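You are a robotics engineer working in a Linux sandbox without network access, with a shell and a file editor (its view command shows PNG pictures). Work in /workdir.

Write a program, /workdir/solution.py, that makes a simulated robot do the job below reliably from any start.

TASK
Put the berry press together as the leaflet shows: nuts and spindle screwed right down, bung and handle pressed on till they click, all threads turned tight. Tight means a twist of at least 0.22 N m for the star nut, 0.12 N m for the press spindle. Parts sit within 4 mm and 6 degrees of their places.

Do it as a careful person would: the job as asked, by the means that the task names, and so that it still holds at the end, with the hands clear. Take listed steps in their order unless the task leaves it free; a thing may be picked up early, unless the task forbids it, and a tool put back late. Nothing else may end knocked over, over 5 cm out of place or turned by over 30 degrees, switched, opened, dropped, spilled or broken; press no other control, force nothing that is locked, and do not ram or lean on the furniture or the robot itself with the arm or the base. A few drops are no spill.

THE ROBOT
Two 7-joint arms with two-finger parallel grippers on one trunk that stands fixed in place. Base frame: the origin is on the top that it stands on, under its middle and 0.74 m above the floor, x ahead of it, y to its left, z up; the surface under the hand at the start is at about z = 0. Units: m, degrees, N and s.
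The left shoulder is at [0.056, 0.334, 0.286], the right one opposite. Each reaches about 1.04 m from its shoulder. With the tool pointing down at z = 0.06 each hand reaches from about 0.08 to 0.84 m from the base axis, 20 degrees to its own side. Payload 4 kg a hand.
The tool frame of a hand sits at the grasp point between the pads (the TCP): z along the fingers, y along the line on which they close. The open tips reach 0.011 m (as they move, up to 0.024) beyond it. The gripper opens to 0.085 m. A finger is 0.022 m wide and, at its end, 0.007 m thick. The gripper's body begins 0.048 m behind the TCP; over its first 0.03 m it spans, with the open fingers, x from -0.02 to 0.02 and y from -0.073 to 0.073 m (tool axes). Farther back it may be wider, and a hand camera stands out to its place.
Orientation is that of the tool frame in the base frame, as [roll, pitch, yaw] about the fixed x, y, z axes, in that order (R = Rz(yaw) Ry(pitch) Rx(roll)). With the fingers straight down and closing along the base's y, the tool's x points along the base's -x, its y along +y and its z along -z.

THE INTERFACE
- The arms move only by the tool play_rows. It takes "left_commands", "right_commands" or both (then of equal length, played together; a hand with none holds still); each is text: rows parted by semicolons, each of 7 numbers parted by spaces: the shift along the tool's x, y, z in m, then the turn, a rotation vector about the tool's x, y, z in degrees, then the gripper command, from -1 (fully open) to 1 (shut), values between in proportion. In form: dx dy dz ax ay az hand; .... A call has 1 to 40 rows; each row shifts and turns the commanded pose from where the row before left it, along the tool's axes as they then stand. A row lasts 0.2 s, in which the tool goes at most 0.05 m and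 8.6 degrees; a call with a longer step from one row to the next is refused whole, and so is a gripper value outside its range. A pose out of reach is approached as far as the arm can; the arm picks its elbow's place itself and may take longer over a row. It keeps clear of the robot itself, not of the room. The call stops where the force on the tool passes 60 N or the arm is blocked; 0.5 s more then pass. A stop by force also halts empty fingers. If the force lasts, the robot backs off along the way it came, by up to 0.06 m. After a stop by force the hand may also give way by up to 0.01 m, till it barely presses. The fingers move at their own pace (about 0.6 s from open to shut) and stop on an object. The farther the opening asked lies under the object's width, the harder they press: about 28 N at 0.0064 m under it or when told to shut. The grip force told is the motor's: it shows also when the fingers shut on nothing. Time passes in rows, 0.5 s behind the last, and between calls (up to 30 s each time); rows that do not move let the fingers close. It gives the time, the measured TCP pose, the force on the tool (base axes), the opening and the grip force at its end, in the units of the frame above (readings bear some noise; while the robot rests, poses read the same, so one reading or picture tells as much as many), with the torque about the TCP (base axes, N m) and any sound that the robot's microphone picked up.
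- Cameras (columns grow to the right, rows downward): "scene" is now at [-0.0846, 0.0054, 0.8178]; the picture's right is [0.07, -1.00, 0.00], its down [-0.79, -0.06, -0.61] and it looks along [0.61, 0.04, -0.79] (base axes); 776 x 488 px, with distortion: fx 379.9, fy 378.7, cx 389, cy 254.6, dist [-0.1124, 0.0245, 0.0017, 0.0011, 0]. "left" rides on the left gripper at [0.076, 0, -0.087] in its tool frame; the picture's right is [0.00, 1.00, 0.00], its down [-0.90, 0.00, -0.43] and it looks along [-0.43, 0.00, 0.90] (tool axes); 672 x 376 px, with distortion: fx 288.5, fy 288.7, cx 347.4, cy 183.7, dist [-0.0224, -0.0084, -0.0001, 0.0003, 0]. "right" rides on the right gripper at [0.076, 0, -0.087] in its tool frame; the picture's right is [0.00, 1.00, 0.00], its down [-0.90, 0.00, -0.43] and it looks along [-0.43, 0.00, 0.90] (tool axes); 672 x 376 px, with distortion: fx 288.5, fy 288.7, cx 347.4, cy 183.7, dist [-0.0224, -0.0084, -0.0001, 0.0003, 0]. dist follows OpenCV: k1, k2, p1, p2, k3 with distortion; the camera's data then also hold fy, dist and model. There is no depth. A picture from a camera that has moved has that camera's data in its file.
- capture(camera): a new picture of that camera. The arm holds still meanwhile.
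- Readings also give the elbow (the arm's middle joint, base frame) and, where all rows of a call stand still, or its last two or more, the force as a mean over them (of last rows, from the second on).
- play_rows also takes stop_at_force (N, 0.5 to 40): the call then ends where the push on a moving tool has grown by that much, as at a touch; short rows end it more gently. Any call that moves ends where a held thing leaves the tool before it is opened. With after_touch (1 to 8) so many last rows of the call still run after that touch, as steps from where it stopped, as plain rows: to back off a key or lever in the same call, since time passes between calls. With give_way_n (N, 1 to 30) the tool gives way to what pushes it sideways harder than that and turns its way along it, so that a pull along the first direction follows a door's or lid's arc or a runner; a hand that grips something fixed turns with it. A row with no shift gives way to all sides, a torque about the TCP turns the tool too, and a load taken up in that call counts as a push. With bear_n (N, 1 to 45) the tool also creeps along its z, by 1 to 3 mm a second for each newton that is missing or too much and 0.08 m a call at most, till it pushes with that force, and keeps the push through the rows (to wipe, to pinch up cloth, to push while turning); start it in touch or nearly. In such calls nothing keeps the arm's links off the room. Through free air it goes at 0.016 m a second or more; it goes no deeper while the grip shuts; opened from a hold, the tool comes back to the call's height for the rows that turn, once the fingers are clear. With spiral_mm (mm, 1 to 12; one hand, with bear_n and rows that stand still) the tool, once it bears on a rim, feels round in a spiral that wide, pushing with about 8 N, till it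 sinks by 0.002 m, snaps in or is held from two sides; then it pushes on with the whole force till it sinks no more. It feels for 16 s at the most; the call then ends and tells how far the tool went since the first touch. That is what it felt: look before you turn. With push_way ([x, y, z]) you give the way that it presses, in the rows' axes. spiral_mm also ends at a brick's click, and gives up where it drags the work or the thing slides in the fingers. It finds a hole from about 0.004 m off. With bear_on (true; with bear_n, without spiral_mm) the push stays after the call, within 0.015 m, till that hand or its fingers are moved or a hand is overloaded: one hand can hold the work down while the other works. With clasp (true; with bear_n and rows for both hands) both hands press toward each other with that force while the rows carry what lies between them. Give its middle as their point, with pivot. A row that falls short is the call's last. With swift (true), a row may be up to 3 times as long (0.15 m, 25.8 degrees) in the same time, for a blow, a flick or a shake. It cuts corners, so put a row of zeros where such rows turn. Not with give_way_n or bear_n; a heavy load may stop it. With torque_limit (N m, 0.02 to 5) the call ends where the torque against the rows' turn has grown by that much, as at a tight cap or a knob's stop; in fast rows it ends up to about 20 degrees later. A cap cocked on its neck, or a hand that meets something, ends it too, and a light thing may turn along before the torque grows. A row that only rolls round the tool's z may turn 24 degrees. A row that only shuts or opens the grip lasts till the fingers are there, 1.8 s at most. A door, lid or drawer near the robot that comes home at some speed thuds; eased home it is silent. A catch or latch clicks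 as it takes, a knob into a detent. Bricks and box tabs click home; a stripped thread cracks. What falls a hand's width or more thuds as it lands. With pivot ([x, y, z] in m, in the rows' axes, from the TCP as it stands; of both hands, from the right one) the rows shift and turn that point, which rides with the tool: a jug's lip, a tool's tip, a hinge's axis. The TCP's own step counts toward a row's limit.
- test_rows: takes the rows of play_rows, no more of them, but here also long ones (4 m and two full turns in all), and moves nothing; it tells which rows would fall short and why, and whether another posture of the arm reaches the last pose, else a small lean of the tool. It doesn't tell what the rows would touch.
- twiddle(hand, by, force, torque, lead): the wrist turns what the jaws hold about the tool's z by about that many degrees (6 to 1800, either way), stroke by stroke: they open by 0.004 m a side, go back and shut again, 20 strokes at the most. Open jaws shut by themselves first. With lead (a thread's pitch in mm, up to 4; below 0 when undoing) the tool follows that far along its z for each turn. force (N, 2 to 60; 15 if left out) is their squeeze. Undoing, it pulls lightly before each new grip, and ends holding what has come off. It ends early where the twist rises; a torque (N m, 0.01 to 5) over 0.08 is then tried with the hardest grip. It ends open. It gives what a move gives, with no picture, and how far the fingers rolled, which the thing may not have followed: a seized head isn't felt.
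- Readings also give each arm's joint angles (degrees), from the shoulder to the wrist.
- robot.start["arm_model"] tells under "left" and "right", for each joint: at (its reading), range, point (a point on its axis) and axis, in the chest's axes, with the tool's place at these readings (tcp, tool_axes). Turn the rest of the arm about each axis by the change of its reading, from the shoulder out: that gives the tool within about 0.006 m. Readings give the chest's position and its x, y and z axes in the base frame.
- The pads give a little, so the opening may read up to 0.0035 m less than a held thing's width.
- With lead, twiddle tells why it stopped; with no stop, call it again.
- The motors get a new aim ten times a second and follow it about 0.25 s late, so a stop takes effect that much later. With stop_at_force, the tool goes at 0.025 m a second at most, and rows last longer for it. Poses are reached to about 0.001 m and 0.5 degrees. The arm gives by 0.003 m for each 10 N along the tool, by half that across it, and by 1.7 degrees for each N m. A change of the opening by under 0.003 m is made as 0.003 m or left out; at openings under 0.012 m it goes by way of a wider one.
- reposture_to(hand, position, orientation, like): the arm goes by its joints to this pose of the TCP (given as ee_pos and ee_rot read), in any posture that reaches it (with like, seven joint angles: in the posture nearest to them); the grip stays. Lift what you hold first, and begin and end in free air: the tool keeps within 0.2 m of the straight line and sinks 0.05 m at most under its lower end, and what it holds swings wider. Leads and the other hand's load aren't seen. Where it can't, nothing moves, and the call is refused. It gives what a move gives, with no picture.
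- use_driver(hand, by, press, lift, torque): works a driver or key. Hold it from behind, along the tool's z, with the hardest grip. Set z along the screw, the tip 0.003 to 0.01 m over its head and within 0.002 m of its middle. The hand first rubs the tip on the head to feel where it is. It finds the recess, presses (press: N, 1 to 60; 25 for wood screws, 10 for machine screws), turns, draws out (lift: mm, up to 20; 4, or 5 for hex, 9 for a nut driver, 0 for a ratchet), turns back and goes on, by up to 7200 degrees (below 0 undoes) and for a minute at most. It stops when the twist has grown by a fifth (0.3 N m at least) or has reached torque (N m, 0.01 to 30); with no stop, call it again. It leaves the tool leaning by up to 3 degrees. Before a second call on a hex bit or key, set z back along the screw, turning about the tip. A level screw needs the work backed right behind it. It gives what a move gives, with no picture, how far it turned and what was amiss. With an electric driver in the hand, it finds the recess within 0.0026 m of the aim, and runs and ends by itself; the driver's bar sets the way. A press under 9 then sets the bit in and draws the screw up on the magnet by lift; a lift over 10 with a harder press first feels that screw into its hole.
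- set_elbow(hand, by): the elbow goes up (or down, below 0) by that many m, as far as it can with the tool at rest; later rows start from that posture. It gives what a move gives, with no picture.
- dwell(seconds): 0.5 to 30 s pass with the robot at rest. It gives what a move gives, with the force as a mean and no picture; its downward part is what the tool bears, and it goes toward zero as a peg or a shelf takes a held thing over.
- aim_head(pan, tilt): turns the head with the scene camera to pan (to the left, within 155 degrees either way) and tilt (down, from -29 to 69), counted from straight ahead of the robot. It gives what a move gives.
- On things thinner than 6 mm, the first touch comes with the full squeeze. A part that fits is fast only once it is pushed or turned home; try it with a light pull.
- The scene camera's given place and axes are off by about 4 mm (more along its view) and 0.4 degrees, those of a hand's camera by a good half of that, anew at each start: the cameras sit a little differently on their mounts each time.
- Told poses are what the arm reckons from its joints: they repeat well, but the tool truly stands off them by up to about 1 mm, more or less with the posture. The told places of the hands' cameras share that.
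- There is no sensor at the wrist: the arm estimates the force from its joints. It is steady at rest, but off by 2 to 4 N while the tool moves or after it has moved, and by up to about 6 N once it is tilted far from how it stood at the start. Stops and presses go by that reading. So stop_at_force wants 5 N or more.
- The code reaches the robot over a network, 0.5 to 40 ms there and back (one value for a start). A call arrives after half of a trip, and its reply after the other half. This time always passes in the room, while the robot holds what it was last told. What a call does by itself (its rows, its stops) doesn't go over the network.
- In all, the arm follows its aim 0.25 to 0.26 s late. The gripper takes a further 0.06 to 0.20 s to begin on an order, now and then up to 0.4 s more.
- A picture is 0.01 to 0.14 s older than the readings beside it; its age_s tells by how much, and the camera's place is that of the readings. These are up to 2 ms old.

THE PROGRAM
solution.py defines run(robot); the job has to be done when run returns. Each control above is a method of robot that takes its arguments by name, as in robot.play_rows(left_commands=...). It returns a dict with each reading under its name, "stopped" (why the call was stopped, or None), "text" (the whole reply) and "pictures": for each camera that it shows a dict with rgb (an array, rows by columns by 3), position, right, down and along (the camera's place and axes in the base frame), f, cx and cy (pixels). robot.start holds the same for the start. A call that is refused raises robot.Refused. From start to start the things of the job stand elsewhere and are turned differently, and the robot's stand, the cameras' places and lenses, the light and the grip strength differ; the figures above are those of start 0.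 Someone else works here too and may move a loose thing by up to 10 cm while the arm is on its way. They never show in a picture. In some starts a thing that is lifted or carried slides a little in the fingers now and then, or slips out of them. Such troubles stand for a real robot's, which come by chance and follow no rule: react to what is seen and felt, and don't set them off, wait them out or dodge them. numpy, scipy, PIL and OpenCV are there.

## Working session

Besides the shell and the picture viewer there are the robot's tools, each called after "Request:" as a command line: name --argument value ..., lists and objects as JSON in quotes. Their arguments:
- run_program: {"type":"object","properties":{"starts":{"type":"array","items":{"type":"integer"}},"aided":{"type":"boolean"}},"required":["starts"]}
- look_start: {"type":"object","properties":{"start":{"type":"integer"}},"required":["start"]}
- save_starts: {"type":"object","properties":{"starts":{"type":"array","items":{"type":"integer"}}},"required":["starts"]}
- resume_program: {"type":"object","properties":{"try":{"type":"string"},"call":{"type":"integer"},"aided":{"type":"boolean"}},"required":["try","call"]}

Start 0 reads:
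clock: 0.0
left_ee_pos: [0.4527, 0.3, 0.3498]
left_ee_rot: [-179.9, 0.0, 179.9]
left_force: [0.0, 0.0, 0.0]
left_ft_torque: [0.0, 0.0, 0.0]
left_finger_gap: 0.0852
left_gripper_force: 0.1
left_joint angles: [-45.4, 30.9, -82.7, 84.4, 30.6, 91.0, 144.6]
left_elbow: [0.1999, 0.4879, 0.6499]
right_ee_pos: [0.3693, -0.0725, 0.3423]
right_ee_rot: [179.9, 0.0, 179.9]
right_force: [0.0, 0.0, 0.0]
right_ft_torque: [0.0, 0.0, 0.0]
right_finger_gap: 0.0852
right_gripper_force: 0.0
right_joint angles: [29.2, 13.1, -13.4, 85.3, 3.0, 81.8, 137.2]
right_elbow: [0.1451, -0.2889, 0.6959]
chest position: [-0.0001, -0.0001, 0.2857]
chest axes: [[1.0, 0.0, 0.0], [0.0, 1.0, 0.0], [0.0, 0.0, 1.0]]
head pan, tilt: [4.1, 52.3]
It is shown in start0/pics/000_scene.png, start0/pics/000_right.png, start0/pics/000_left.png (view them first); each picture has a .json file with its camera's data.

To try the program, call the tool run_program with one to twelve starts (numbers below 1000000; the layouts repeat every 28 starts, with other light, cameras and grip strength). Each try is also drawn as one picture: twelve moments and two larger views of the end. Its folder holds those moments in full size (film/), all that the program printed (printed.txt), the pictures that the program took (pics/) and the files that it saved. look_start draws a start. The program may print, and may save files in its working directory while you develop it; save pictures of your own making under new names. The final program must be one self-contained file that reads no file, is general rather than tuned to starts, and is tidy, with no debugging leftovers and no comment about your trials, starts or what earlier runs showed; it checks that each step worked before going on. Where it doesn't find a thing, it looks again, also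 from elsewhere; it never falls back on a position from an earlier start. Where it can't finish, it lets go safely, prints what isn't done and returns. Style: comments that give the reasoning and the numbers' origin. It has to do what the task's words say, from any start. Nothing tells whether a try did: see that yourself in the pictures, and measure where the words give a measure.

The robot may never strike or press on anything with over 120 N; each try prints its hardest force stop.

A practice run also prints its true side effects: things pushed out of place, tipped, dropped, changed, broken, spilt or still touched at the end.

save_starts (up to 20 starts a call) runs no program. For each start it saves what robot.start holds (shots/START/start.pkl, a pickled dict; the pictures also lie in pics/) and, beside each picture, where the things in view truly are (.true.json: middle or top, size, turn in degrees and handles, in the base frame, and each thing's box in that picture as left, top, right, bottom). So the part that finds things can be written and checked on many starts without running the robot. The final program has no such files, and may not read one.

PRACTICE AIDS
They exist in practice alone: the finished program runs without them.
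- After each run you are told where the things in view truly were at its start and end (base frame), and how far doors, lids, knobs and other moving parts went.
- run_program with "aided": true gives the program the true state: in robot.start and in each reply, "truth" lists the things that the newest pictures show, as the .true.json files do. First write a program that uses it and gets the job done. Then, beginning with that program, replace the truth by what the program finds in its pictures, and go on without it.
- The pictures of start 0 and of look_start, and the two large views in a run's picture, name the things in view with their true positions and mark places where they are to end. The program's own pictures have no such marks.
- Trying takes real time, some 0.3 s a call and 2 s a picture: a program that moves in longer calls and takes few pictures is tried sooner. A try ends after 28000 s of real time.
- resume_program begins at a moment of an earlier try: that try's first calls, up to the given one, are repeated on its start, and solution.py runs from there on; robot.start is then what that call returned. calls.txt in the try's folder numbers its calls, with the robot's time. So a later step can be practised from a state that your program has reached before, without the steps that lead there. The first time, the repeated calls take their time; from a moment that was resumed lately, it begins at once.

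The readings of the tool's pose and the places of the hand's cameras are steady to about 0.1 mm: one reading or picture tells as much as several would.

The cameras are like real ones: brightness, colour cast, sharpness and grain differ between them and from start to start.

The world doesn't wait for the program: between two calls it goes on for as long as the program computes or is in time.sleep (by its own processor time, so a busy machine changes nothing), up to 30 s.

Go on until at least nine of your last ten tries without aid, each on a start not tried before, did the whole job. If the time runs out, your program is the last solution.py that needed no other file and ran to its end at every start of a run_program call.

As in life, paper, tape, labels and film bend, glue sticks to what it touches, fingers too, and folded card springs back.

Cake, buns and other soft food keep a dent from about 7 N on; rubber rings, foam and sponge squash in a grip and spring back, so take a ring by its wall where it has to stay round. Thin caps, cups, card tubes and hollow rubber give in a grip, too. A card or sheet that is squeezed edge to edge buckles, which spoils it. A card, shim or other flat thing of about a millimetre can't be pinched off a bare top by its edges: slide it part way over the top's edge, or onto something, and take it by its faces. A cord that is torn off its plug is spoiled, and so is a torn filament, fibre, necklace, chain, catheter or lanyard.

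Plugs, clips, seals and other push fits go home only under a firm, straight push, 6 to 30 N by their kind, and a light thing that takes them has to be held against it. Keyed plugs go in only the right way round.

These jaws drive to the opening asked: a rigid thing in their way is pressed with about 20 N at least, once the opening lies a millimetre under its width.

```bash
cd /workdir; ls -laR . | head -50; cat start0/pics/*.json; nproc; free -g; python3 -c "import cv2, scipy, numpy, sys; print(cv2.__version__, scipy.__version__, numpy.__version__, sys.version)"
```

```text
.:
total 16
drwxr-xr-x  4 agent agent 4096 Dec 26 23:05 .
drwxr-xr-x 22 root  root  4096 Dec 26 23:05 ..
drwxr-xr-x  2 agent agent 4096 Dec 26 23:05 pics
drwxr-xr-x  3 agent agent 4096 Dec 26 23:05 start0

./pics:
total 8
drwxr-xr-x 2 agent agent 4096 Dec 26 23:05 .
drwxr-xr-x 4 agent agent 4096 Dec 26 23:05 ..

./start0:
total 12
drwxr-xr-x 3 agent agent 4096 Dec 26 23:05 .
drwxr-xr-x 4 agent agent 4096 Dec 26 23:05 ..
drwxr-xr-x 2 agent agent 4096 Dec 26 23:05 pics

./start0/pics:
total 1192
drwxr-xr-x 2 agent agent   4096 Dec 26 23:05 .
drwxr-xr-x 3 agent agent   4096 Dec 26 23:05 ..
-rw-r--r-- 1 agent agent    276 Jan  1  1970 000_left.json
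-rw-r--r-- 1 agent agent 364825 Jan  1  1970 000_left.png
-rw-r--r-- 1 agent agent    272 Jan  1  1970 000_right.json
-rw-r--r-- 1 agent agent 343196 Jan  1  1970 000_right.png
-rw-r--r-- 1 agent agent    277 Jan  1  1970 000_scene.json
-rw-r--r-- 1 agent agent 487059 Jan  1  1970 000_scene.png
{"position": [0.3767, 0.3008, 0.4361], "right": [0.0031, 1.0, 0.0006], "down": [0.9027, -0.0031, 0.4303], "along": [0.4303, -0.0008, -0.9027], "f": 288.5, "cx": 347.4, "cy": 183.7, "fy": 288.7, "dist": [-0.0224, -0.0084, -0.0001, 0.0003, 0], "model": "radial", "age_s": 0.019}{"position": [0.2932, -0.0721, 0.4291], "right": [0.0028, 1.0, 0.0027], "down": [0.9028, -0.0037, 0.43], "along": [0.43, 0.0013, -0.9028], "f": 288.5, "cx": 347.4, "cy": 183.7, "fy": 288.7, "dist": [-0.0224, -0.0084, -0.0001, 0.0003, 0], "model": "radial", "age_s": 0.031}{"position": [-0.0846, 0.0054, 0.8178], "right": [0.0713, -0.9975, 0.0], "down": [-0.7897, -0.0564, -0.6109], "along": [0.6094, 0.0435, -0.7917], "f": 379.9, "cx": 389.0, "cy": 254.6, "fy": 378.7, "dist": [-0.1124, 0.0245, 0.0017, 0.0011, 0], "model": "radial", "age_s": 0.026}2
               total        used        free      shared  buff/cache   available
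Mem:               3           0           3           0           0           3
Swap:              0           0           0
4.12.0 1.16.1 2.3.5 3.13.15 (main, Aug  5 2026, 12:25:43) [GCC 15.3.0]
```

View /workdir/start0/pics/000_scene.png

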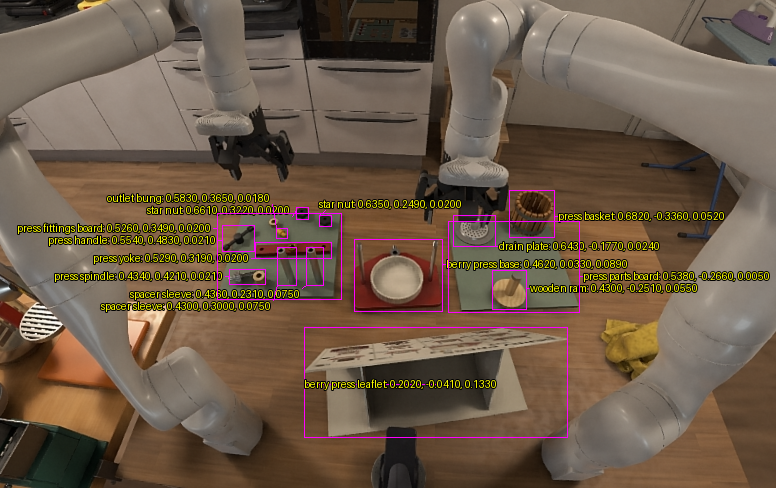

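View /workdir/start0/pics/000_right.png

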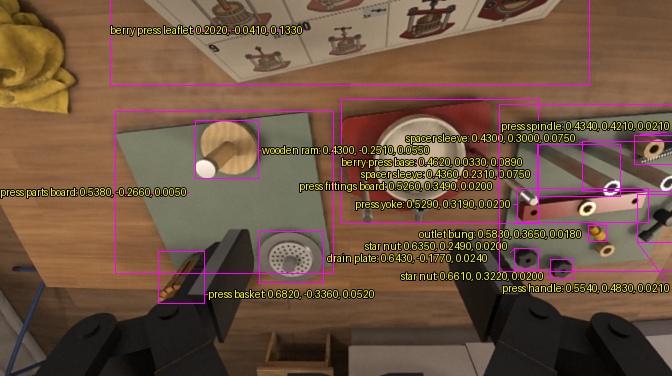

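View /workdir/start0/pics/000_left.png

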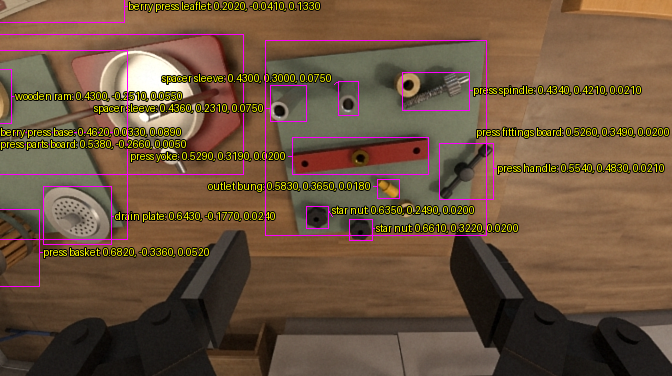

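Request:
save_starts --starts '[0,1,2,3,4,5,6,7,8,9,10,11,12,13]'

```text
shots/0: start.pkl, pics/000_scene.true.json, pics/000_right.true.json, pics/000_left.true.json
shots/1: start.pkl, pics/000_scene.true.json, pics/000_right.true.json, pics/000_left.true.json
shots/2: start.pkl, pics/000_scene.true.json, pics/000_right.true.json, pics/000_left.true.json
shots/3: start.pkl, pics/000_scene.true.json, pics/000_right.true.json, pics/000_left.true.json
shots/4: start.pkl, pics/000_scene.true.json, pics/000_right.true.json, pics/000_left.true.json
shots/5: start.pkl, pics/000_scene.true.json, pics/000_right.true.json, pics/000_left.true.json
shots/6: start.pkl, pics/000_scene.true.json, pics/000_right.true.json, pics/000_left.true.json
shots/7: start.pkl, pics/000_scene.true.json, pics/000_right.true.json, pics/000_left.true.json
shots/8: start.pkl, pics/000_scene.true.json, pics/000_right.true.json, pics/000_left.true.json
shots/9: start.pkl, pics/000_scene.true.json, pics/000_right.true.json, pics/000_left.true.json
shots/10: start.pkl, pics/000_scene.true.json, pics/000_right.true.json, pics/000_left.true.json
shots/11: start.pkl, pics/000_scene.true.json, pics/000_right.true.json, pics/000_left.true.json
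shots/12: start.pkl, pics/000_scene.true.json, pics/000_right.true.json, pics/000_left.true.json
shots/13: start.pkl, pics/000_scene.true.json, pics/000_right.true.json, pics/000_left.true.json
```

Request:
save_starts --starts '[14,15,16,17,18,19,20,21,22,23,24,25,26,27]'

```text
shots/14: start.pkl, pics/000_scene.true.json, pics/000_right.true.json, pics/000_left.true.json
shots/15: start.pkl, pics/000_scene.true.json, pics/000_right.true.json, pics/000_left.true.json
shots/16: start.pkl, pics/000_scene.true.json, pics/000_right.true.json, pics/000_left.true.json
shots/17: start.pkl, pics/000_scene.true.json, pics/000_right.true.json, pics/000_left.true.json
shots/18: start.pkl, pics/000_scene.true.json, pics/000_right.true.json, pics/000_left.true.json
shots/19: start.pkl, pics/000_scene.true.json, pics/000_right.true.json, pics/000_left.true.json
shots/20: start.pkl, pics/000_scene.true.json, pics/000_right.true.json, pics/000_left.true.json
shots/21: start.pkl, pics/000_scene.true.json, pics/000_right.true.json, pics/000_left.true.json
shots/22: start.pkl, pics/000_scene.true.json, pics/000_right.true.json, pics/000_left.true.json
shots/23: start.pkl, pics/000_scene.true.json, pics/000_right.true.json, pics/000_left.true.json
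shots/24: start.pkl, pics/000_scene.true.json, pics/000_right.true.json, pics/000_left.true.json
shots/25: start.pkl, pics/000_scene.true.json, pics/000_right.true.json, pics/000_left.true.json
shots/26: start.pkl, pics/000_scene.true.json, pics/000_right.true.json, pics/000_left.true.json
shots/27: start.pkl, pics/000_scene.true.json, pics/000_right.true.json, pics/000_left.true.json
```

```bash
cd /workdir; ls -R shots/0; cat shots/0/pics/000_scene.true.json; python3 -c "
import pickle
s=pickle.load(open('shots/0/start.pkl','rb'))
for k,v in s.items():
    if k=='pictures':
        for c,p in v.items(): print(c,{a:(b if a!='rgb' else b.shape) for a,b in p.items()})
    else: print(k,':',v)
"
```

```text
shots/0:
pics
start.pkl

shots/0/pics:
000_left.json
000_left.png
000_left.true.json
000_right.json
000_right.png
000_right.true.json
000_scene.json
000_scene.png
000_scene.true.json
{"time_s": 0.0, "things": [{"name": "berry press base", "centre": [0.462, 0.033, 0.089], "size": [0.216, 0.181, 0.177], "yaw": 97.0, "tilt": 0, "foot_top_z": [0.0, 0.177], "box": [354, 239, 442, 311]}, {"name": "drain plate", "centre": [0.643, -0.177, 0.024], "size": [0.116, 0.116, 0.03], "yaw": -88.0, "tilt": 0, "foot_top_z": [0.009, 0.039], "box": [453, 215, 495, 246]}, {"name": "press basket", "centre": [0.682, -0.336, 0.052], "size": [0.104, 0.102, 0.085], "yaw": -51.0, "tilt": 0, "foot_top_z": [0.009, 0.094], "box": [509, 190, 554, 237]}, {"name": "wooden ram", "centre": [0.43, -0.251, 0.055], "size": [0.083, 0.083, 0.091], "yaw": -146.0, "tilt": 0, "foot_top_z": [0.009, 0.1], "box": [492, 270, 526, 309]}, {"name": "press yoke", "centre": [0.529, 0.319, 0.02], "size": [0.204, 0.03, 0.022], "yaw": 97.0, "tilt": 0, "foot_top_z": [0.009, 0.031], "box": [255, 242, 331, 258]}, {"name": "spacer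 sleeve", "centre": [0.436, 0.231, 0.075], "size": [0.019, 0.019, 0.132], "yaw": 95.0, "tilt": 0, "foot_top_z": [0.009, 0.141], "box": [306, 247, 323, 285]}, {"name": "spacer sleeve", "centre": [0.43, 0.3, 0.075], "size": [0.019, 0.019, 0.132], "yaw": 95.0, "tilt": 0, "foot_top_z": [0.009, 0.141], "box": [277, 247, 296, 285]}, {"name": "star nut", "centre": [0.635, 0.249, 0.02], "size": [0.037, 0.032, 0.022], "yaw": 95.0, "tilt": 0, "foot_top_z": [0.009, 0.031], "box": [319, 215, 331, 226]}, {"name": "star nut", "centre": [0.661, 0.322, 0.02], "size": [0.037, 0.032, 0.022], "yaw": -131.0, "tilt": 0, "foot_top_z": [0.009, 0.031], "box": [296, 207, 308, 219]}, {"name": "press spindle", "centre": [0.434, 0.421, 0.021], "size": [0.03, 0.03, 0.092], "yaw": -64.0, "tilt": 82, "foot_top_z": [0.0, 0.043], "box": [229, 269, 265, 284]}, {"name": "press handle", "centre": [0.554, 0.483, 0.021], "size": [0.104, 0.024, 0.024], "yaw": -34.0, "tilt": 0, "foot_top_z": [0.009, 0.033], "box": [222, 225, 254, 251]}, {"name": "outlet bung", "centre": [0.583, 0.365, 0.018], "size": [0.019, 0.019, 0.036], "yaw": 51.0, "tilt": 93, "foot_top_z": [0.008, 0.029], "box": [276, 228, 287, 238]}, {"name": "berry press leaflet", "centre": [0.202, -0.041, 0.133], "size": [0.42, 0.193, 0.265], "yaw": 101.0, "tilt": 0, "foot_top_z": [0.0, 0.265], "box": [304, 327, 567, 437]}, {"name": "press fittings board", "centre": [0.526, 0.349, 0.02], "size": [0.3, 0.29, 0.039], "yaw": 95.0, "tilt": 0, "foot_top_z": [0.0, 0.039], "box": [217, 213, 341, 299]}, {"name": "press parts board", "centre": [0.538, -0.266, 0.005], "size": [0.3, 0.29, 0.009], "yaw": 96.0, "tilt": 0, "foot_top_z": [0.0, 0.009], "box": [448, 221, 579, 312]}]}stopped : None
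text : clock: 0.0
left_ee_pos: [0.4527, 0.3, 0.3498]
left_ee_rot: [-179.9, 0.0, 179.9]
left_force: [0.0, 0.0, 0.0]
left_ft_torque: [0.0, 0.0, 0.0]
left_finger_gap: 0.0852
left_gripper_force: 0.1
left_joint angles: [-45.4, 30.9, -82.7, 84.4, 30.6, 91.0, 144.6]
left_elbow: [0.1999, 0.4879, 0.6499]
right_ee_pos: [0.3693, -0.0725, 0.3423]
right_ee_rot: [179.9, 0.0, 179.9]
right_force: [0.0, 0.0, 0.0]
right_ft_torque: [0.0, 0.0, 0.0]
right_finger_gap: 0.0852
right_gripper_force: 0.0
right_joint angles: [29.2, 13.1, -13.4, 85.3, 3.0, 81.8, 137.2]
right_elbow: [0.1451, -0.2889, 0.6959]
chest position: [-0.0001, -0.0001, 0.2857]
chest axes: [[1.0, 0.0, 0.0], [0.0, 1.0, 0.0], [0.0, 0.0, 1.0]]
head pan, tilt: [4.1, 52.3]
clock : 0.0
left_ee_pos : [0.4527, 0.3, 0.3498]
left_ee_rot : [-179.9, 0.0, 179.9]
left_force : [0.0, 0.0, 0.0]
left_ft_torque : [0.0, 0.0, 0.0]
left_finger_gap : 0.0852
left_gripper_force : 0.1
left_joint angles : [-45.4, 30.9, -82.7, 84.4, 30.6, 91.0, 144.6]
left_elbow : [0.1999, 0.4879, 0.6499]
right_ee_pos : [0.3693, -0.0725, 0.3423]
right_ee_rot : [179.9, 0.0, 179.9]
right_force : [0.0, 0.0, 0.0]
right_ft_torque : [0.0, 0.0, 0.0]
right_finger_gap : 0.0852
right_gripper_force : 0.0
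right_joint angles : [29.2, 13.1, -13.4, 85.3, 3.0, 81.8, 137.2]
right_elbow : [0.1451, -0.2889, 0.6959]
chest position : [-0.0001, -0.0001, 0.2857]
chest axes : [[1.0, 0.0, 0.0], [0.0, 1.0, 0.0], [0.0, 0.0, 1.0]]
head pan, tilt : [4.1, 52.3]
scene {'position': array([-0.0846,  0.0054,  0.8178]), 'right': array([ 0.0713, -0.9975,  0.    ]), 'down': array([-0.7897, -0.0564, -0.6109]), 'along': array([ 0.6094,  0.0435, -0.7917]), 'f': 379.9, 'cx': 389.0, 'cy': 254.6, 'fy': 378.7, 'dist': array([-0.1124,  0.0245,  0.0017,  0.0011,  0.    ]), 'model': 'radial', 'age_s': 0.026, 'rgb': (488, 776, 3)}
right {'position': array([ 0.2932, -0.0721,  0.4291]), 'right': array([0.0028, 1.    , 0.0027]), 'down': array([ 0.9028, -0.0037,  0.43  ]), 'along': array([ 0.43  ,  0.0013, -0.9028]), 'f': 288.5, 'cx': 347.4, 'cy': 183.7, 'fy': 288.7, 'dist': array([-0.0224, -0.0084, -0.0001,  0.0003,  0.    ]), 'model': 'radial', 'age_s': 0.031, 'rgb': (376, 672, 3)}
left {'position': array([0.3767, 0.3008, 0.4361]), 'right': array([3.1e-03, 1.0e+00, 6.0e-04]), 'down': array([ 0.9027, -0.0031,  0.4303]), 'along': array([ 4.303e-01, -8.000e-04, -9.027e-01]), 'f': 288.5, 'cx': 347.4, 'cy': 183.7, 'fy': 288.7, 'dist': array([-0.0224, -0.0084, -0.0001,  0.0003,  0.    ]), 'model': 'radial', 'age_s': 0.019, 'rgb': (376, 672, 3)}
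arm_model : {'left': {'at': [-45.38, 30.88, -82.73, 84.42, 30.58, 91.03, 144.58], 'range': [[-175.0, 175.0], [-126.0, 126.0], [-175.0, 175.0], [2.0, 145.0], [-175.0, 175.0], [-117.0, 117.0], [-175.0, 175.0]], 'point': [[0.06, 0.33, -0.1283], [0.0562, 0.3338, 0.0], [0.1275, 0.4151, 0.1806], [0.2001, 0.4876, 0.3644], [0.3665, 0.362, 0.3715], [0.4526, 0.3004, 0.3735], [0.4525, 0.3001, 0.2061]], 'axis': [[0.0, 0.0, -1.0], [-0.7118, 0.7024, 0.0], [0.3605, 0.3654, 0.8582], [0.5078, 0.6949, -0.5092], [0.8137, -0.5809, 0.0187], [0.5811, 0.8139, -0.0005], [0.0004, -0.0009, -1.0]], 'slides': [False, False, False, False, False, False, False], 'tcp': [0.4526, 0.2999, 0.064], 'tool_axes': [[-1.0, 0.0017, -0.0004], [0.0017, 1.0, -0.0009], [0.0004, -0.0009, -1.0]]}, 'right': {'at': [29.21, 13.14, -13.38, 85.33, 3.0, 81.83, 137.25], 'range': [[-175.0, 175.0], [-126.0, 126.0], [-175.0, 175.0], [2.0, 145.0], [-175.0, 175.0], [-117.0, 117.0], [-175.0, 175.0]], 'point': [[0.06, -0.33, -0.1283], [0.0626, -0.3347, 0.0], [0.1075, -0.3169, 0.2049], [0.1449, -0.2889, 0.4101], [0.2923, -0.1443, 0.381], [0.3693, -0.0731, 0.3661], [0.3692, -0.0727, 0.1986]], 'axis': [[0.0, 0.0, 1.0], [-0.488, 0.8728, 0.0], [-0.1984, -0.1109, -0.9738], [-0.6714, 0.7392, 0.0526], [-0.7278, -0.6711, 0.1412], [-0.6778, 0.7352, 0.0008], [-0.0002, -0.0013, 1.0]], 'slides': [False, False, False, False, False, False, False], 'tcp': [0.3693, -0.0725, 0.0566], 'tool_axes': [[-1.0, 0.0013, -0.0002], [0.0013, 1.0, 0.0013], [0.0002, 0.0013, -1.0]]}}
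```

```bash
cd /workdir; mkdir -p tmp; cat > tmp/tab.py <<'E'
import json,glob,pickle
import numpy as np, cv2
rows={}
for s in range(28):
    th={}
    for c in ['scene','left','right']:
        d=json.load(open(f'shots/{s}/pics/000_{c}.true.json'))
        for t in d['things']:
            th[(t['name'],tuple(t['centre']))]=t
    st=pickle.load(open(f'shots/{s}/start.pkl','rb'))
    for k,t in th.items():
        rows.setdefault(t['name'],[]).append((s,t['centre'],t['size'],t['yaw'],t['tilt'],t['foot_top_z']))
    rows.setdefault('_',[]).append((s,st['left_ee_pos'],st['right_ee_pos'],st['head pan, tilt'],st['chest position']))
for n in ['berry press base','berry press leaflet','press fittings board','_']:
    print(n)
    for r in rows[n]: print('  ',*r)
print(rows.keys())
ims=[cv2.imread(f'shots/{s}/pics/000_scene.png') for s in range(28)]
for k in range(0,28,4):
    cv2.imwrite(f'tmp/m{k}.png',np.vstack([np.hstack(ims[k:k+2]),np.hstack(ims[k+2:k+4])]))
E
python3 tmp/tab.py
```

```text
Traceback (most recent call last):
  File "/workdir/tmp/tab.py", line 12, in <module>
    rows.setdefault(t['name'],[]).append((s,t['centre'],t['size'],t['yaw'],t['tilt'],t['foot_top_z']))
                                                        ~^^^^^^^^
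KeyError: 'size'
```

View /workdir/tmp/m0.png

```text
The path /workdir/tmp/m0.png does not exist. Please provide a valid path.
```

```bash
cd /workdir; sed -i "s/t\['size'\],t\['yaw'\],t\['tilt'\],t\['foot_top_z'\]/t.get('size'),t.get('yaw'),t.get('tilt'),t.get('foot_top_z')/; s/tuple(t\['centre'\])/tuple(t.get('centre',[]))/" tmp/tab.py; python3 tmp/tab.py
```

```text
berry press base
   0 [0.462, 0.033, 0.089] [0.216, 0.181, 0.177] 97.0 0 [0.0, 0.177]
   1 [0.529, 0.066, 0.089] [0.216, 0.181, 0.177] 144.0 0 [0.0, 0.177]
   2 [0.443, 0.025, 0.089] [0.216, 0.181, 0.177] -88.0 0 [0.0, 0.177]
   3 [0.517, -0.007, 0.089] [0.216, 0.181, 0.177] 88.0 0 [0.0, 0.177]
   4 [0.473, -0.007, 0.089] [0.216, 0.181, 0.177] -50.0 0 [0.0, 0.177]
   5 [0.533, 0.077, 0.089] [0.216, 0.181, 0.177] -22.0 0 [0.0, 0.177]
   6 [0.437, 0.02, 0.089] [0.216, 0.181, 0.177] 137.0 0 [0.0, 0.177]
   7 [0.49, 0.108, 0.089] [0.216, 0.181, 0.177] 49.0 0 [0.0, 0.177]
   8 [0.505, 0.101, 0.089] [0.216, 0.181, 0.177] 47.0 0 [0.0, 0.177]
   9 [0.548, 0.062, 0.089] [0.216, 0.181, 0.177] 124.0 0 [0.0, 0.177]
   10 [0.555, 0.068, 0.089] [0.216, 0.181, 0.177] -37.0 0 [0.0, 0.177]
   11 [0.526, 0.045, 0.089] [0.216, 0.181, 0.177] 12.0 0 [0.0, 0.177]
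   12 [0.521, 0.092, 0.089] [0.216, 0.181, 0.177] 33.0 0 [0.0, 0.177]
   13 [0.526, -0.062, 0.089] [0.216, 0.181, 0.177] 18.0 0 [0.0, 0.177]
   14 [0.527, 0.078, 0.089] [0.216, 0.181, 0.177] -142.0 0 [0.0, 0.177]
   15 [0.528, 0.104, 0.089] [0.216, 0.181, 0.177] 46.0 0 [0.0, 0.177]
   16 [0.509, -0.06, 0.089] [0.216, 0.181, 0.177] 19.0 0 [0.0, 0.177]
   17 [0.506, 0.101, 0.089] [0.216, 0.181, 0.177] 52.0 0 [0.0, 0.177]
   18 [0.525, 0.082, 0.089] [0.216, 0.181, 0.177] -144.0 0 [0.0, 0.177]
   19 [0.561, 0.04, 0.089] [0.216, 0.181, 0.177] -66.0 0 [0.0, 0.177]
   20 [0.487, 0.042, 0.089] [0.216, 0.181, 0.177] 88.0 0 [0.0, 0.177]
   21 [0.428, 0.077, 0.089] [0.216, 0.181, 0.177] 85.0 0 [0.0, 0.177]
   22 [0.492, 0.119, 0.089] [0.216, 0.181, 0.177] 45.0 0 [0.0, 0.177]
   23 [0.469, 0.02, 0.089] [0.216, 0.181, 0.177] -175.0 0 [0.0, 0.177]
   24 [0.565, 0.058, 0.089] [0.216, 0.181, 0.177] -31.0 0 [0.0, 0.177]
   25 [0.49, -0.01, 0.089] [0.216, 0.181, 0.177] 5.0 0 [0.0, 0.177]
   26 [0.498, 0.085, 0.089] [0.216, 0.181, 0.177] 47.0 0 [0.0, 0.177]
   27 [0.546, 0.067, 0.089] [0.216, 0.181, 0.177] 121.0 0 [0.0, 0.177]
berry press leaflet
   0 [0.202, -0.041, 0.133] [0.42, 0.193, 0.265] 101.0 0 [0.0, 0.265]
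   1 [0.378, 0.297, 0.133] [0.42, 0.193, 0.265] 48.0 0 [0.0, 0.265]
   2 [0.2, -0.019, 0.133] [0.42, 0.193, 0.265] 85.0 0 [0.0, 0.265]
   3 [0.172, -0.037, 0.133] [0.42, 0.193, 0.265] 90.0 0 [0.0, 0.265]
   4 [0.243, 0.237, 0.133] [0.42, 0.193, 0.265] 46.0 0 [0.0, 0.265]
   5 [0.29, 0.231, 0.133] [0.42, 0.193, 0.265] 53.0 0 [0.0, 0.265]
   6 [0.281, 0.255, 0.133] [0.42, 0.193, 0.265] 47.0 0 [0.0, 0.265]
   7 [0.326, 0.308, 0.133] [0.42, 0.193, 0.265] 56.0 0 [0.0, 0.265]
   8 [0.279, 0.204, 0.133] [0.42, 0.193, 0.265] 47.0 0 [0.0, 0.265]
   9 [0.246, 0.182, 0.133] [0.42, 0.193, 0.265] 47.0 0 [0.0, 0.265]
   10 [0.253, 0.235, 0.133] [0.42, 0.193, 0.265] 52.0 0 [0.0, 0.265]
   11 [0.196, 0.048, 0.133] [0.42, 0.193, 0.265] 83.0 0 [0.0, 0.265]
   12 [0.257, 0.247, 0.133] [0.42, 0.193, 0.265] 44.0 0 [0.0, 0.265]
   13 [0.175, -0.035, 0.133] [0.42, 0.193, 0.265] 94.0 0 [0.0, 0.265]
   14 [0.298, 0.299, 0.133] [0.42, 0.193, 0.265] 37.0 0 [0.0, 0.265]
   15 [0.382, 0.346, 0.133] [0.42, 0.193, 0.265] 38.0 0 [0.0, 0.265]
   16 [0.156, -0.029, 0.133] [0.42, 0.193, 0.265] 89.0 0 [0.0, 0.265]
   17 [0.318, 0.284, 0.133] [0.42, 0.193, 0.265] 45.0 0 [0.0, 0.265]
   18 [0.399, 0.376, 0.133] [0.42, 0.193, 0.265] 45.0 0 [0.0, 0.265]
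   19 [0.293, 0.284, 0.133] [0.42, 0.193, 0.265] 52.0 0 [0.0, 0.265]
   20 [0.214, -0.037, 0.133] [0.42, 0.193, 0.265] 93.0 0 [0.0, 0.265]
   21 [0.167, -0.028, 0.133] [0.42, 0.193, 0.265] 89.0 0 [0.0, 0.265]
   22 [0.273, 0.199, 0.133] [0.42, 0.193, 0.265] 43.0 0 [0.0, 0.265]
   23 [0.226, 0.019, 0.133] [0.42, 0.193, 0.265] 90.0 0 [0.0, 0.265]
   24 [0.359, 0.355, 0.133] [0.42, 0.193, 0.265] 40.0 0 [0.0, 0.265]
   25 [0.165, -0.036, 0.133] [0.42, 0.193, 0.265] 93.0 0 [0.0, 0.265]
   26 [0.307, 0.281, 0.133] [0.42, 0.193, 0.265] 51.0 0 [0.0, 0.265]
   27 [0.292, 0.296, 0.133] [0.42, 0.193, 0.265] 55.0 0 [0.0, 0.265]
press fittings board
   0 [0.526, 0.349, 0.02] [0.3, 0.29, 0.039] 95.0 0 [0.0, 0.039]
   1 [0.75, 0.276, 0.02] [0.3, 0.29, 0.039] 45.0 0 [0.0, 0.039]
   2 [0.542, 0.328, 0.02] [0.3, 0.29, 0.039] 87.0 0 [0.0, 0.039]
   3 [0.492, 0.318, 0.02] [0.3, 0.29, 0.039] 99.0 0 [0.0, 0.039]
   4 [0.683, 0.234, 0.02] [0.3, 0.29, 0.039] 39.0 0 [0.0, 0.039]
   5 [0.768, 0.294, 0.02] [0.3, 0.29, 0.039] 43.0 0 [0.0, 0.039]
   6 [0.679, 0.205, 0.02] [0.3, 0.29, 0.039] 45.0 0 [0.0, 0.039]
   7 [0.738, 0.296, 0.02] [0.3, 0.29, 0.039] 46.0 0 [0.0, 0.039]
   8 [0.739, 0.291, 0.02] [0.3, 0.29, 0.039] 44.0 0 [0.0, 0.039]
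   9 [0.764, 0.279, 0.02] [0.3, 0.29, 0.039] 48.0 0 [0.0, 0.039]
   11 [0.535, 0.325, 0.02] [0.3, 0.29, 0.039] 90.0 0 [0.0, 0.039]
   12 [0.766, 0.292, 0.02] [0.3, 0.29, 0.039] 54.0 0 [0.0, 0.039]
   13 [0.511, 0.235, 0.02] [0.3, 0.29, 0.039] 85.0 0 [0.0, 0.039]
   15 [0.768, 0.283, 0.02] [0.3, 0.29, 0.039] 37.0 0 [0.0, 0.039]
   16 [0.485, 0.225, 0.02] [0.3, 0.29, 0.039] 90.0 0 [0.0, 0.039]
   17 [0.737, 0.296, 0.02] [0.3, 0.29, 0.039] 41.0 0 [0.0, 0.039]
   18 [0.756, 0.274, 0.02] [0.3, 0.29, 0.039] 45.0 0 [0.0, 0.039]
   20 [0.518, 0.322, 0.02] [0.3, 0.29, 0.039] 90.0 0 [0.0, 0.039]
   21 [0.484, 0.389, 0.02] [0.3, 0.29, 0.039] 84.0 0 [0.0, 0.039]
   22 [0.737, 0.302, 0.02] [0.3, 0.29, 0.039] 49.0 0 [0.0, 0.039]
   23 [0.549, 0.326, 0.02] [0.3, 0.29, 0.039] 92.0 0 [0.0, 0.039]
   25 [0.485, 0.275, 0.02] [0.3, 0.29, 0.039] 90.0 0 [0.0, 0.039]
   27 [0.75, 0.276, 0.02] [0.3, 0.29, 0.039] 45.0 0 [0.0, 0.039]
_
   0 [0.4527, 0.3, 0.3498] [0.3693, -0.0725, 0.3423] [4.1, 52.3] [-0.0001, -0.0001, 0.2857]
   1 [0.4445, 0.3136, 0.3042] [0.3729, -0.0507, 0.3326] [0.6, 50.0] [-0.0, 0.0, 0.2861]
   2 [0.4628, 0.2852, 0.29] [0.4563, -0.0576, 0.266] [-2.0, 51.6] [-0.0, 0.0, 0.2858]
   3 [0.4398, 0.32, 0.2535] [0.4521, -0.0866, 0.2722] [-1.5, 53.5] [0.0001, -0.0, 0.2857]
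   4 [0.4596, 0.2904, 0.3033] [0.3732, -0.0449, 0.3447] [-2.4, 59.0] [0.0001, -0.0002, 0.2857]
   5 [0.4532, 0.4391, 0.2812] [0.376, -0.0161, 0.3121] [-1.2, 54.3] [-0.0001, 0.0001, 0.2857]
   6 [0.3811, 0.2579, 0.3092] [0.3658, -0.0851, 0.355] [-6.6, 57.8] [-0.0001, 0.0001, 0.2858]
   7 [0.5523, 0.4729, 0.2638] [0.3766, -0.0013, 0.2905] [4.5, 55.2] [-0.0, 0.0001, 0.2856]
   8 [0.5059, 0.5021, 0.3201] [0.376, -0.0093, 0.2554] [14.2, 54.1] [0.0001, -0.0002, 0.2858]
   9 [0.4736, 0.3267, 0.343] [0.3751, -0.0348, 0.272] [5.1, 55.8] [-0.0001, -0.0, 0.2858]
   10 [0.4291, 0.3333, 0.3103] [0.4566, -0.0573, 0.2611] [9.6, 58.9] [-0.0001, -0.0001, 0.2859]
   11 [0.4702, 0.2717, 0.2523] [0.4461, -0.1137, 0.3196] [-8.3, 44.2] [-0.0, -0.0, 0.2857]
   12 [0.4651, 0.4211, 0.3153] [0.4523, -0.083, 0.3256] [-0.3, 53.2] [-0.0003, -0.0001, 0.2858]
   13 [0.4087, 0.2108, 0.2904] [0.4088, -0.212, 0.3518] [-4.1, 52.9] [-0.0001, -0.0, 0.2858]
   14 [0.4022, 0.3659, 0.3522] [0.4995, -0.3354, 0.2445] [-2.0, 53.0] [-0.0001, 0.0, 0.2857]
   15 [0.5099, 0.4597, 0.2931] [0.4522, -0.0839, 0.2599] [12.3, 53.3] [-0.0, -0.0, 0.2859]
   16 [0.5239, 0.3053, 0.2815] [0.4359, -0.1459, 0.3001] [-9.1, 53.2] [0.0001, -0.0, 0.2858]
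   17 [0.4305, 0.4557, 0.2878] [0.3759, -0.0127, 0.2668] [7.8, 55.4] [-0.0, -0.0001, 0.2857]
   18 [0.478, 0.4442, 0.2646] [0.4545, -0.0722, 0.2672] [-2.5, 56.1] [0.0002, -0.0, 0.2859]
   19 [0.3935, 0.375, 0.3271] [0.4527, -0.0806, 0.2894] [7.1, 55.6] [-0.0001, 0.0001, 0.2859]
   20 [0.4782, 0.2581, 0.3449] [0.5353, -0.0901, 0.2858] [0.9, 40.5] [-0.0, 0.0001, 0.2857]
   21 [0.4201, 0.345, 0.2797] [0.3752, -0.008, 0.3099] [4.7, 54.5] [-0.0, 0.0001, 0.2859]
   22 [0.5341, 0.4863, 0.2836] [0.3747, -0.0347, 0.329] [-3.1, 55.2] [0.0001, -0.0, 0.2861]
   23 [0.3956, 0.2345, 0.3265] [0.4423, -0.1258, 0.2633] [6.4, 53.3] [-0.0, 0.0001, 0.2859]
   24 [0.3895, 0.3799, 0.3363] [0.4994, -0.3352, 0.2445] [1.4, 54.8] [-0.0001, -0.0001, 0.2858]
   25 [0.4037, 0.2212, 0.3371] [0.4434, -0.121, 0.3048] [-2.6, 54.4] [-0.0002, -0.0, 0.2857]
   26 [0.3913, 0.3778, 0.3376] [0.3762, -0.0169, 0.2956] [5.7, 56.9] [-0.0001, 0.0, 0.2859]
   27 [0.4389, 0.3209, 0.3157] [0.3744, -0.0376, 0.352] [19.8, 54.8] [0.0002, 0.0, 0.2859]
dict_keys(['berry press base', 'drain plate', 'press basket', 'wooden ram', 'press yoke', 'spacer sleeve', 'star nut', 'press spindle', 'press handle', 'outlet bung', 'berry press leaflet', 'press fittings board', 'press parts board', '_', 'citrus press lever'])
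```

View /workdir/tmp/m0.png

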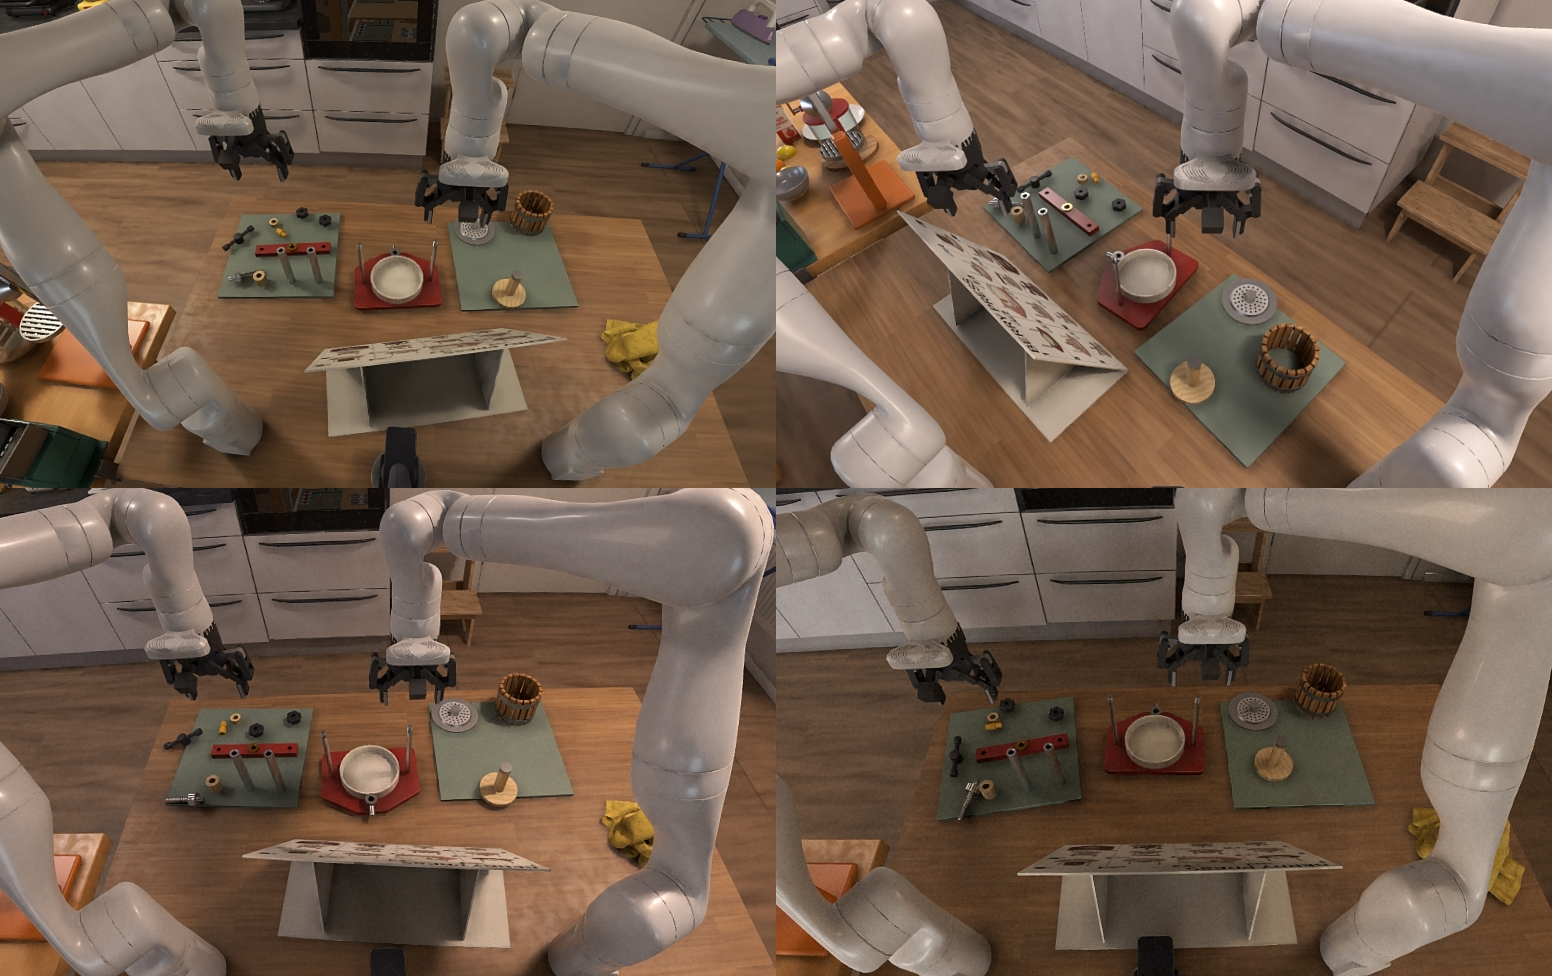

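View /workdir/tmp/m8.png

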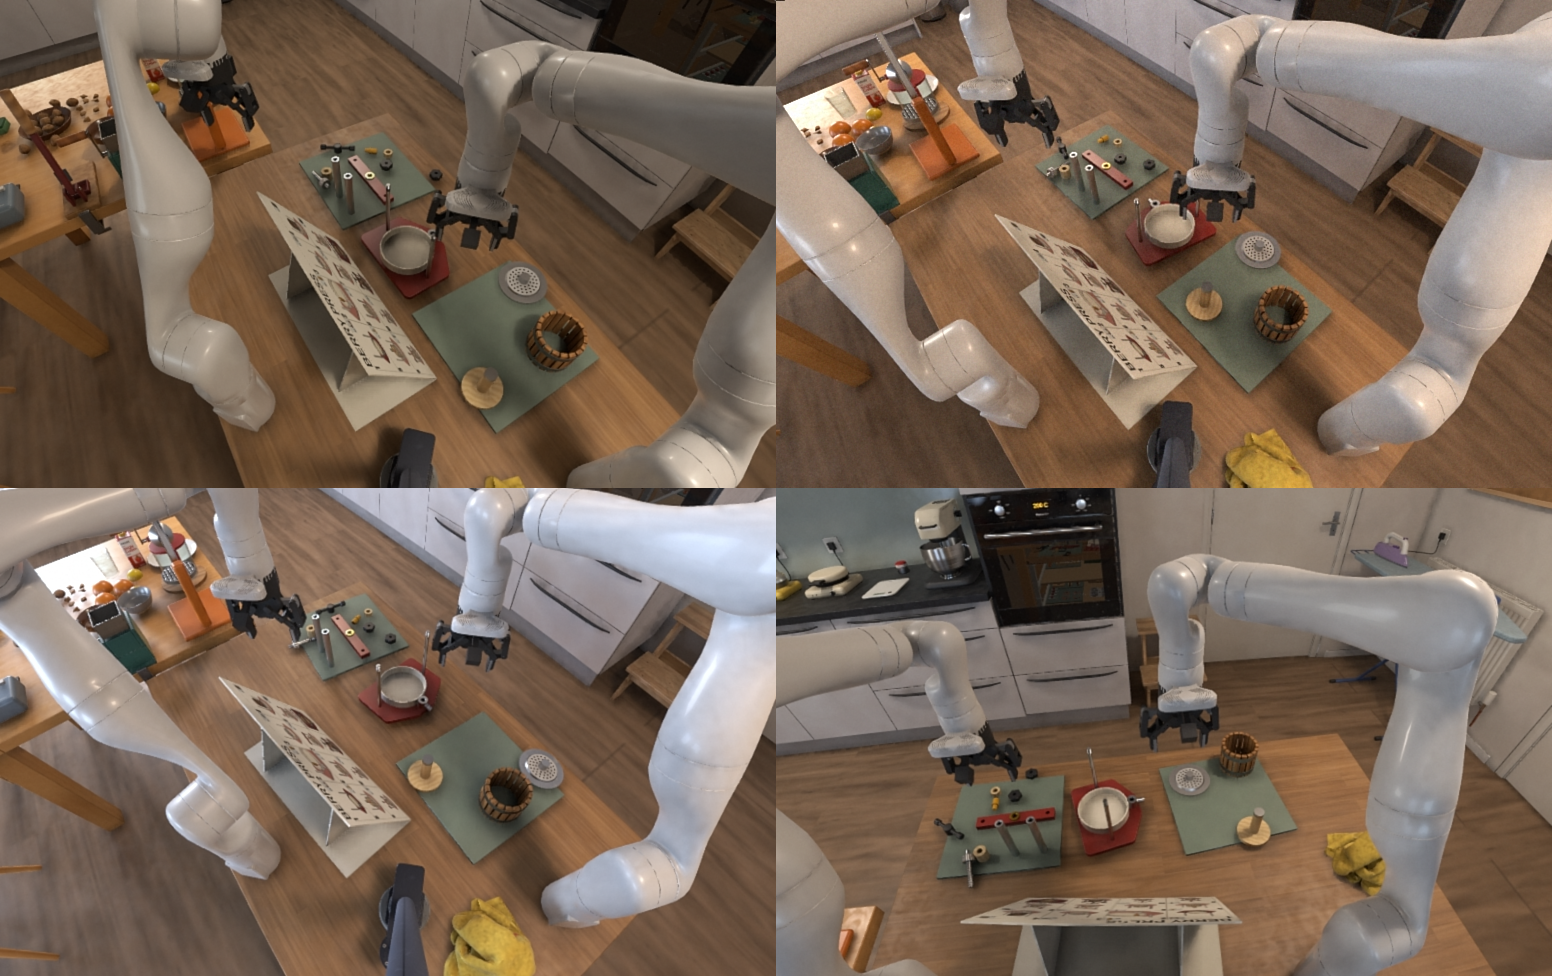

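```bash
cd /workdir; cat > tmp/tab2.py <<'E'
import json,glob,pickle
import numpy as np
def truth(s):
    th={}
    for c in ['scene','left','right']:
        d=json.load(open(f'shots/{s}/pics/000_{c}.true.json'))
        for t in d['things']:
            if 'centre' in t: th[(t['name'],tuple(t['centre']))]=t
    return list(th.values())
if __name__=='__main__':
  rel={}
  for s in range(28):
    T=truth(s)
    for bn,names in (('press fittings board',['press yoke','spacer sleeve','star nut','press spindle','press handle','outlet bung']),('press parts board',['drain plate','press basket','wooden ram'])):
        b=[t for t in T if t['name']==bn]
        if not b: continue
        b=b[0]; a=np.radians(b['yaw']); R=np.array([[np.cos(a),np.sin(a)],[-np.sin(a),np.cos(a)]])
        rel.setdefault(bn,[]).append((*b['centre'][:2],b['yaw']))
        for t in T:
            if t['name'] in names:
                p=R@(np.array(t['centre'][:2])-b['centre'][:2])
                rel.setdefault(t['name'],[]).append((round(p[0]*1000),round(p[1]*1000),int((t['yaw']-b['yaw']+180)%360-180)))
  for k,v in rel.items(): print(k,' '.join(str(x).replace(' ','') for x in v))
E
python3 tmp/tab2.py
```

```text
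press fittings board (0.526,0.349,95.0) (0.75,0.276,45.0) (0.542,0.328,87.0) (0.492,0.318,99.0) (0.683,0.234,39.0) (0.768,0.294,43.0) (0.679,0.205,45.0) (0.738,0.296,46.0) (0.739,0.291,44.0) (0.764,0.279,48.0) (0.535,0.325,90.0) (0.766,0.292,54.0) (0.511,0.235,85.0) (0.768,0.283,37.0) (0.485,0.225,90.0) (0.737,0.296,41.0) (0.756,0.274,45.0) (0.518,0.322,90.0) (0.484,0.389,84.0) (0.737,0.302,49.0) (0.549,0.326,92.0) (0.485,0.275,90.0) (0.75,0.276,45.0)
press yoke (-30,0,2) (-31,0,2) (-30,0,2) (-30,0,2) (-31,0,2) (-30,0,2) (-30,0,2) (-30,-1,2) (-30,-1,2) (-30,0,2) (-30,0,2) (-29,0,2) (-30,-1,2) (-35,-24,4) (-30,0,2) (-30,-1,2) (35,45,-180) (-30,0,2) (-30,0,2) (-30,0,2) (-30,0,2) (-30,0,2) (-31,0,2)
spacer sleeve (-110,100,0) (-40,100,0) (-110,100,0) (-40,100,0) (-110,100,0) (-40,100,0) (-110,100,0) (-40,100,0) (-111,100,0) (-40,100,0) (-111,99,0) (-41,100,0) (-110,100,0) (-40,100,0) (-111,99,0) (-41,100,0) (-110,99,0) (-40,100,0) (-110,100,0) (-40,100,0) (-110,100,0) (-40,100,0) (-110,99,0) (-40,99,0) (-111,99,0) (-41,99,0) (-110,100,0) (-40,100,0) (-110,100,0) (-40,100,0) (-110,99,0) (-40,99,0) (-110,100,0) (-39,100,0) (-109,100,0) (-39,100,0) (-109,101,0) (-39,101,0) (-111,100,0) (-41,100,0) (-110,101,0) (-40,100,0) (-110,100,0) (-40,100,0) (-110,100,0) (-40,100,0)
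star nut (-109,-100,0) (-39,-132,134) (-111,-100,0) (-9,-59,-54) (-110,-100,0) (-23,-58,123) (-110,-81,-131) (6,-130,109) (-110,-100,0) (-15,-71,-134) (-105,-77,61) (-39,-71,-1) (-110,-100,0) (-35,-100,0) (-91,-112,-101) (-6,-88,-66) (-106,-174,146) (-8,-66,-38) (-109,-101,0) (-30,-54,153) (-55,-156,127) (-20,-73,-27) (-89,-70,-35) (-17,-60,-90) (-110,-101,0) (-23,-57,44) (-111,-99,0) (-36,-99,0) (-42,-156,127) (-7,-63,-49) (-111,-100,0) (-9,-102,-40) (-110,-100,0) (-5,-78,154) (-110,-100,0) (-25,-66,-22) (-115,-178,-3) (-33,-123,-41) (-110,-101,0) (-14,-84,144) (-101,-60,-54) (-33,-81,-4) (-105,-110,-47) (-35,-100,0) (-111,-100,0) (-11,-76,-14)
press spindle (80,85,-159) (98,98,-133) (99,140,-63) (82,115,65) (25,146,120) (60,108,-73) (-2,241,123) (9,81,135) (33,122,6) (69,107,-80) (66,134,102) (15,91,-136) (56,153,75) (15,103,68) (10,152,91) (101,132,64) (35,125,13) (84,133,-17) (22,120,56) (45,123,155) (71,123,-105) (4,140,161) (46,124,166)
press handle (131,-40,-129) (117,0,90) (156,-30,16) (118,-1,90) (127,-49,5) (118,1,90) (200,-52,73) (155,-60,-164) (133,23,56) (140,44,-19) (143,15,145) (118,1,90) (145,29,-140) (143,2,-141) (143,43,149) (164,-69,142) (148,-47,-121) (132,-39,-103) (118,19,-99) (131,12,-105) (201,0,109) (162,19,-21) (146,12,-117)
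outlet bung (11,-58,-44) (16,-125,-25) (66,-70,175) (37,-75,3) (85,-109,-166) (14,-94,61) (69,-91,-155) (37,-141,-173) (75,-60,-127) (86,-76,-91) (33,-54,-88) (41,-100,0) (70,-98,-102) (79,-106,-102) (54,-78,30) (63,-139,-133) (12,-132,-16) (82,-129,-79) (63,-87,-96) (48,-120,35) (5,-130,43) (38,-70,74) (59,-127,-80)
press parts board (0.538,-0.266,96.0) (0.333,-0.138,43.0) (0.541,-0.276,90.0) (0.485,-0.315,90.0) (0.264,-0.205,46.0) (0.336,-0.151,49.0) (0.262,-0.212,45.0) (0.332,-0.141,45.0) (0.332,-0.141,45.0) (0.332,-0.141,45.0) (0.325,-0.141,43.0) (0.535,-0.263,96.0) (0.329,-0.147,43.0) (0.481,-0.364,94.0) (0.34,-0.164,52.0) (0.315,-0.129,44.0) (0.472,-0.366,89.0) (0.305,-0.141,44.0) (0.343,-0.161,50.0) (0.332,-0.141,45.0) (0.55,-0.27,87.0) (0.485,-0.215,90.0) (0.318,-0.141,43.0) (0.574,-0.277,92.0) (0.318,-0.127,44.0) (0.501,-0.309,101.0) (0.309,-0.135,50.0) (0.329,-0.137,45.0)
drain plate (78,-114,176) (75,-112,136) (88,-97,27) (75,-108,-52) (85,40,86) (62,-84,92) (86,-127,135) (74,-69,0) (83,-125,-135) (83,-136,-82) (-67,-147,-97) (75,-78,-55) (75,-67,0) (69,-79,118) (75,-68,0) (74,-69,0) (83,-125,36) (75,-67,0) (76,-68,0) (72,-120,-104) (86,106,-31) (-72,2,68) (75,-69,0) (75,-69,0) (55,-58,-175) (74,-68,0) (75,-68,0) (74,-69,0)
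press basket (-85,-136,-147) (-71,-41,-90) (-67,-109,93) (-82,-134,2) (-70,-138,11) (-74,-61,0) (-83,-131,74) (-81,-71,-129) (-75,-61,0) (-80,-16,-24) (-74,2,-25) (-77,-103,-99) (-75,-60,0) (-74,-61,0) (-75,-60,0) (-81,-46,82) (-72,93,-15) (-62,1,1) (-80,-105,-165) (-83,-45,122) (-57,-91,-7) (-78,-155,80) (-84,-98,-1) (-68,-50,95) (-75,-60,0) (-79,-27,-125) (-79,-88,-89) (-75,-16,12)
wooden ram (26,106,118) (24,106,116) (21,129,-140) (54,45,-25) (-62,104,-141) (15,100,75) (61,132,-111) (-22,80,-4) (-66,117,84) (58,76,169) (79,108,130) (-30,128,12) (94,86,-107) (-71,112,-16) (73,69,-6) (-57,123,-20) (91,111,-2) (66,74,-5) (-21,125,55) (62,69,30) (-75,72,70) (-39,155,-169) (-18,57,-158) (6,112,122) (-12,84,105) (23,130,-175) (-1,121,49) (95,124,-78)
```

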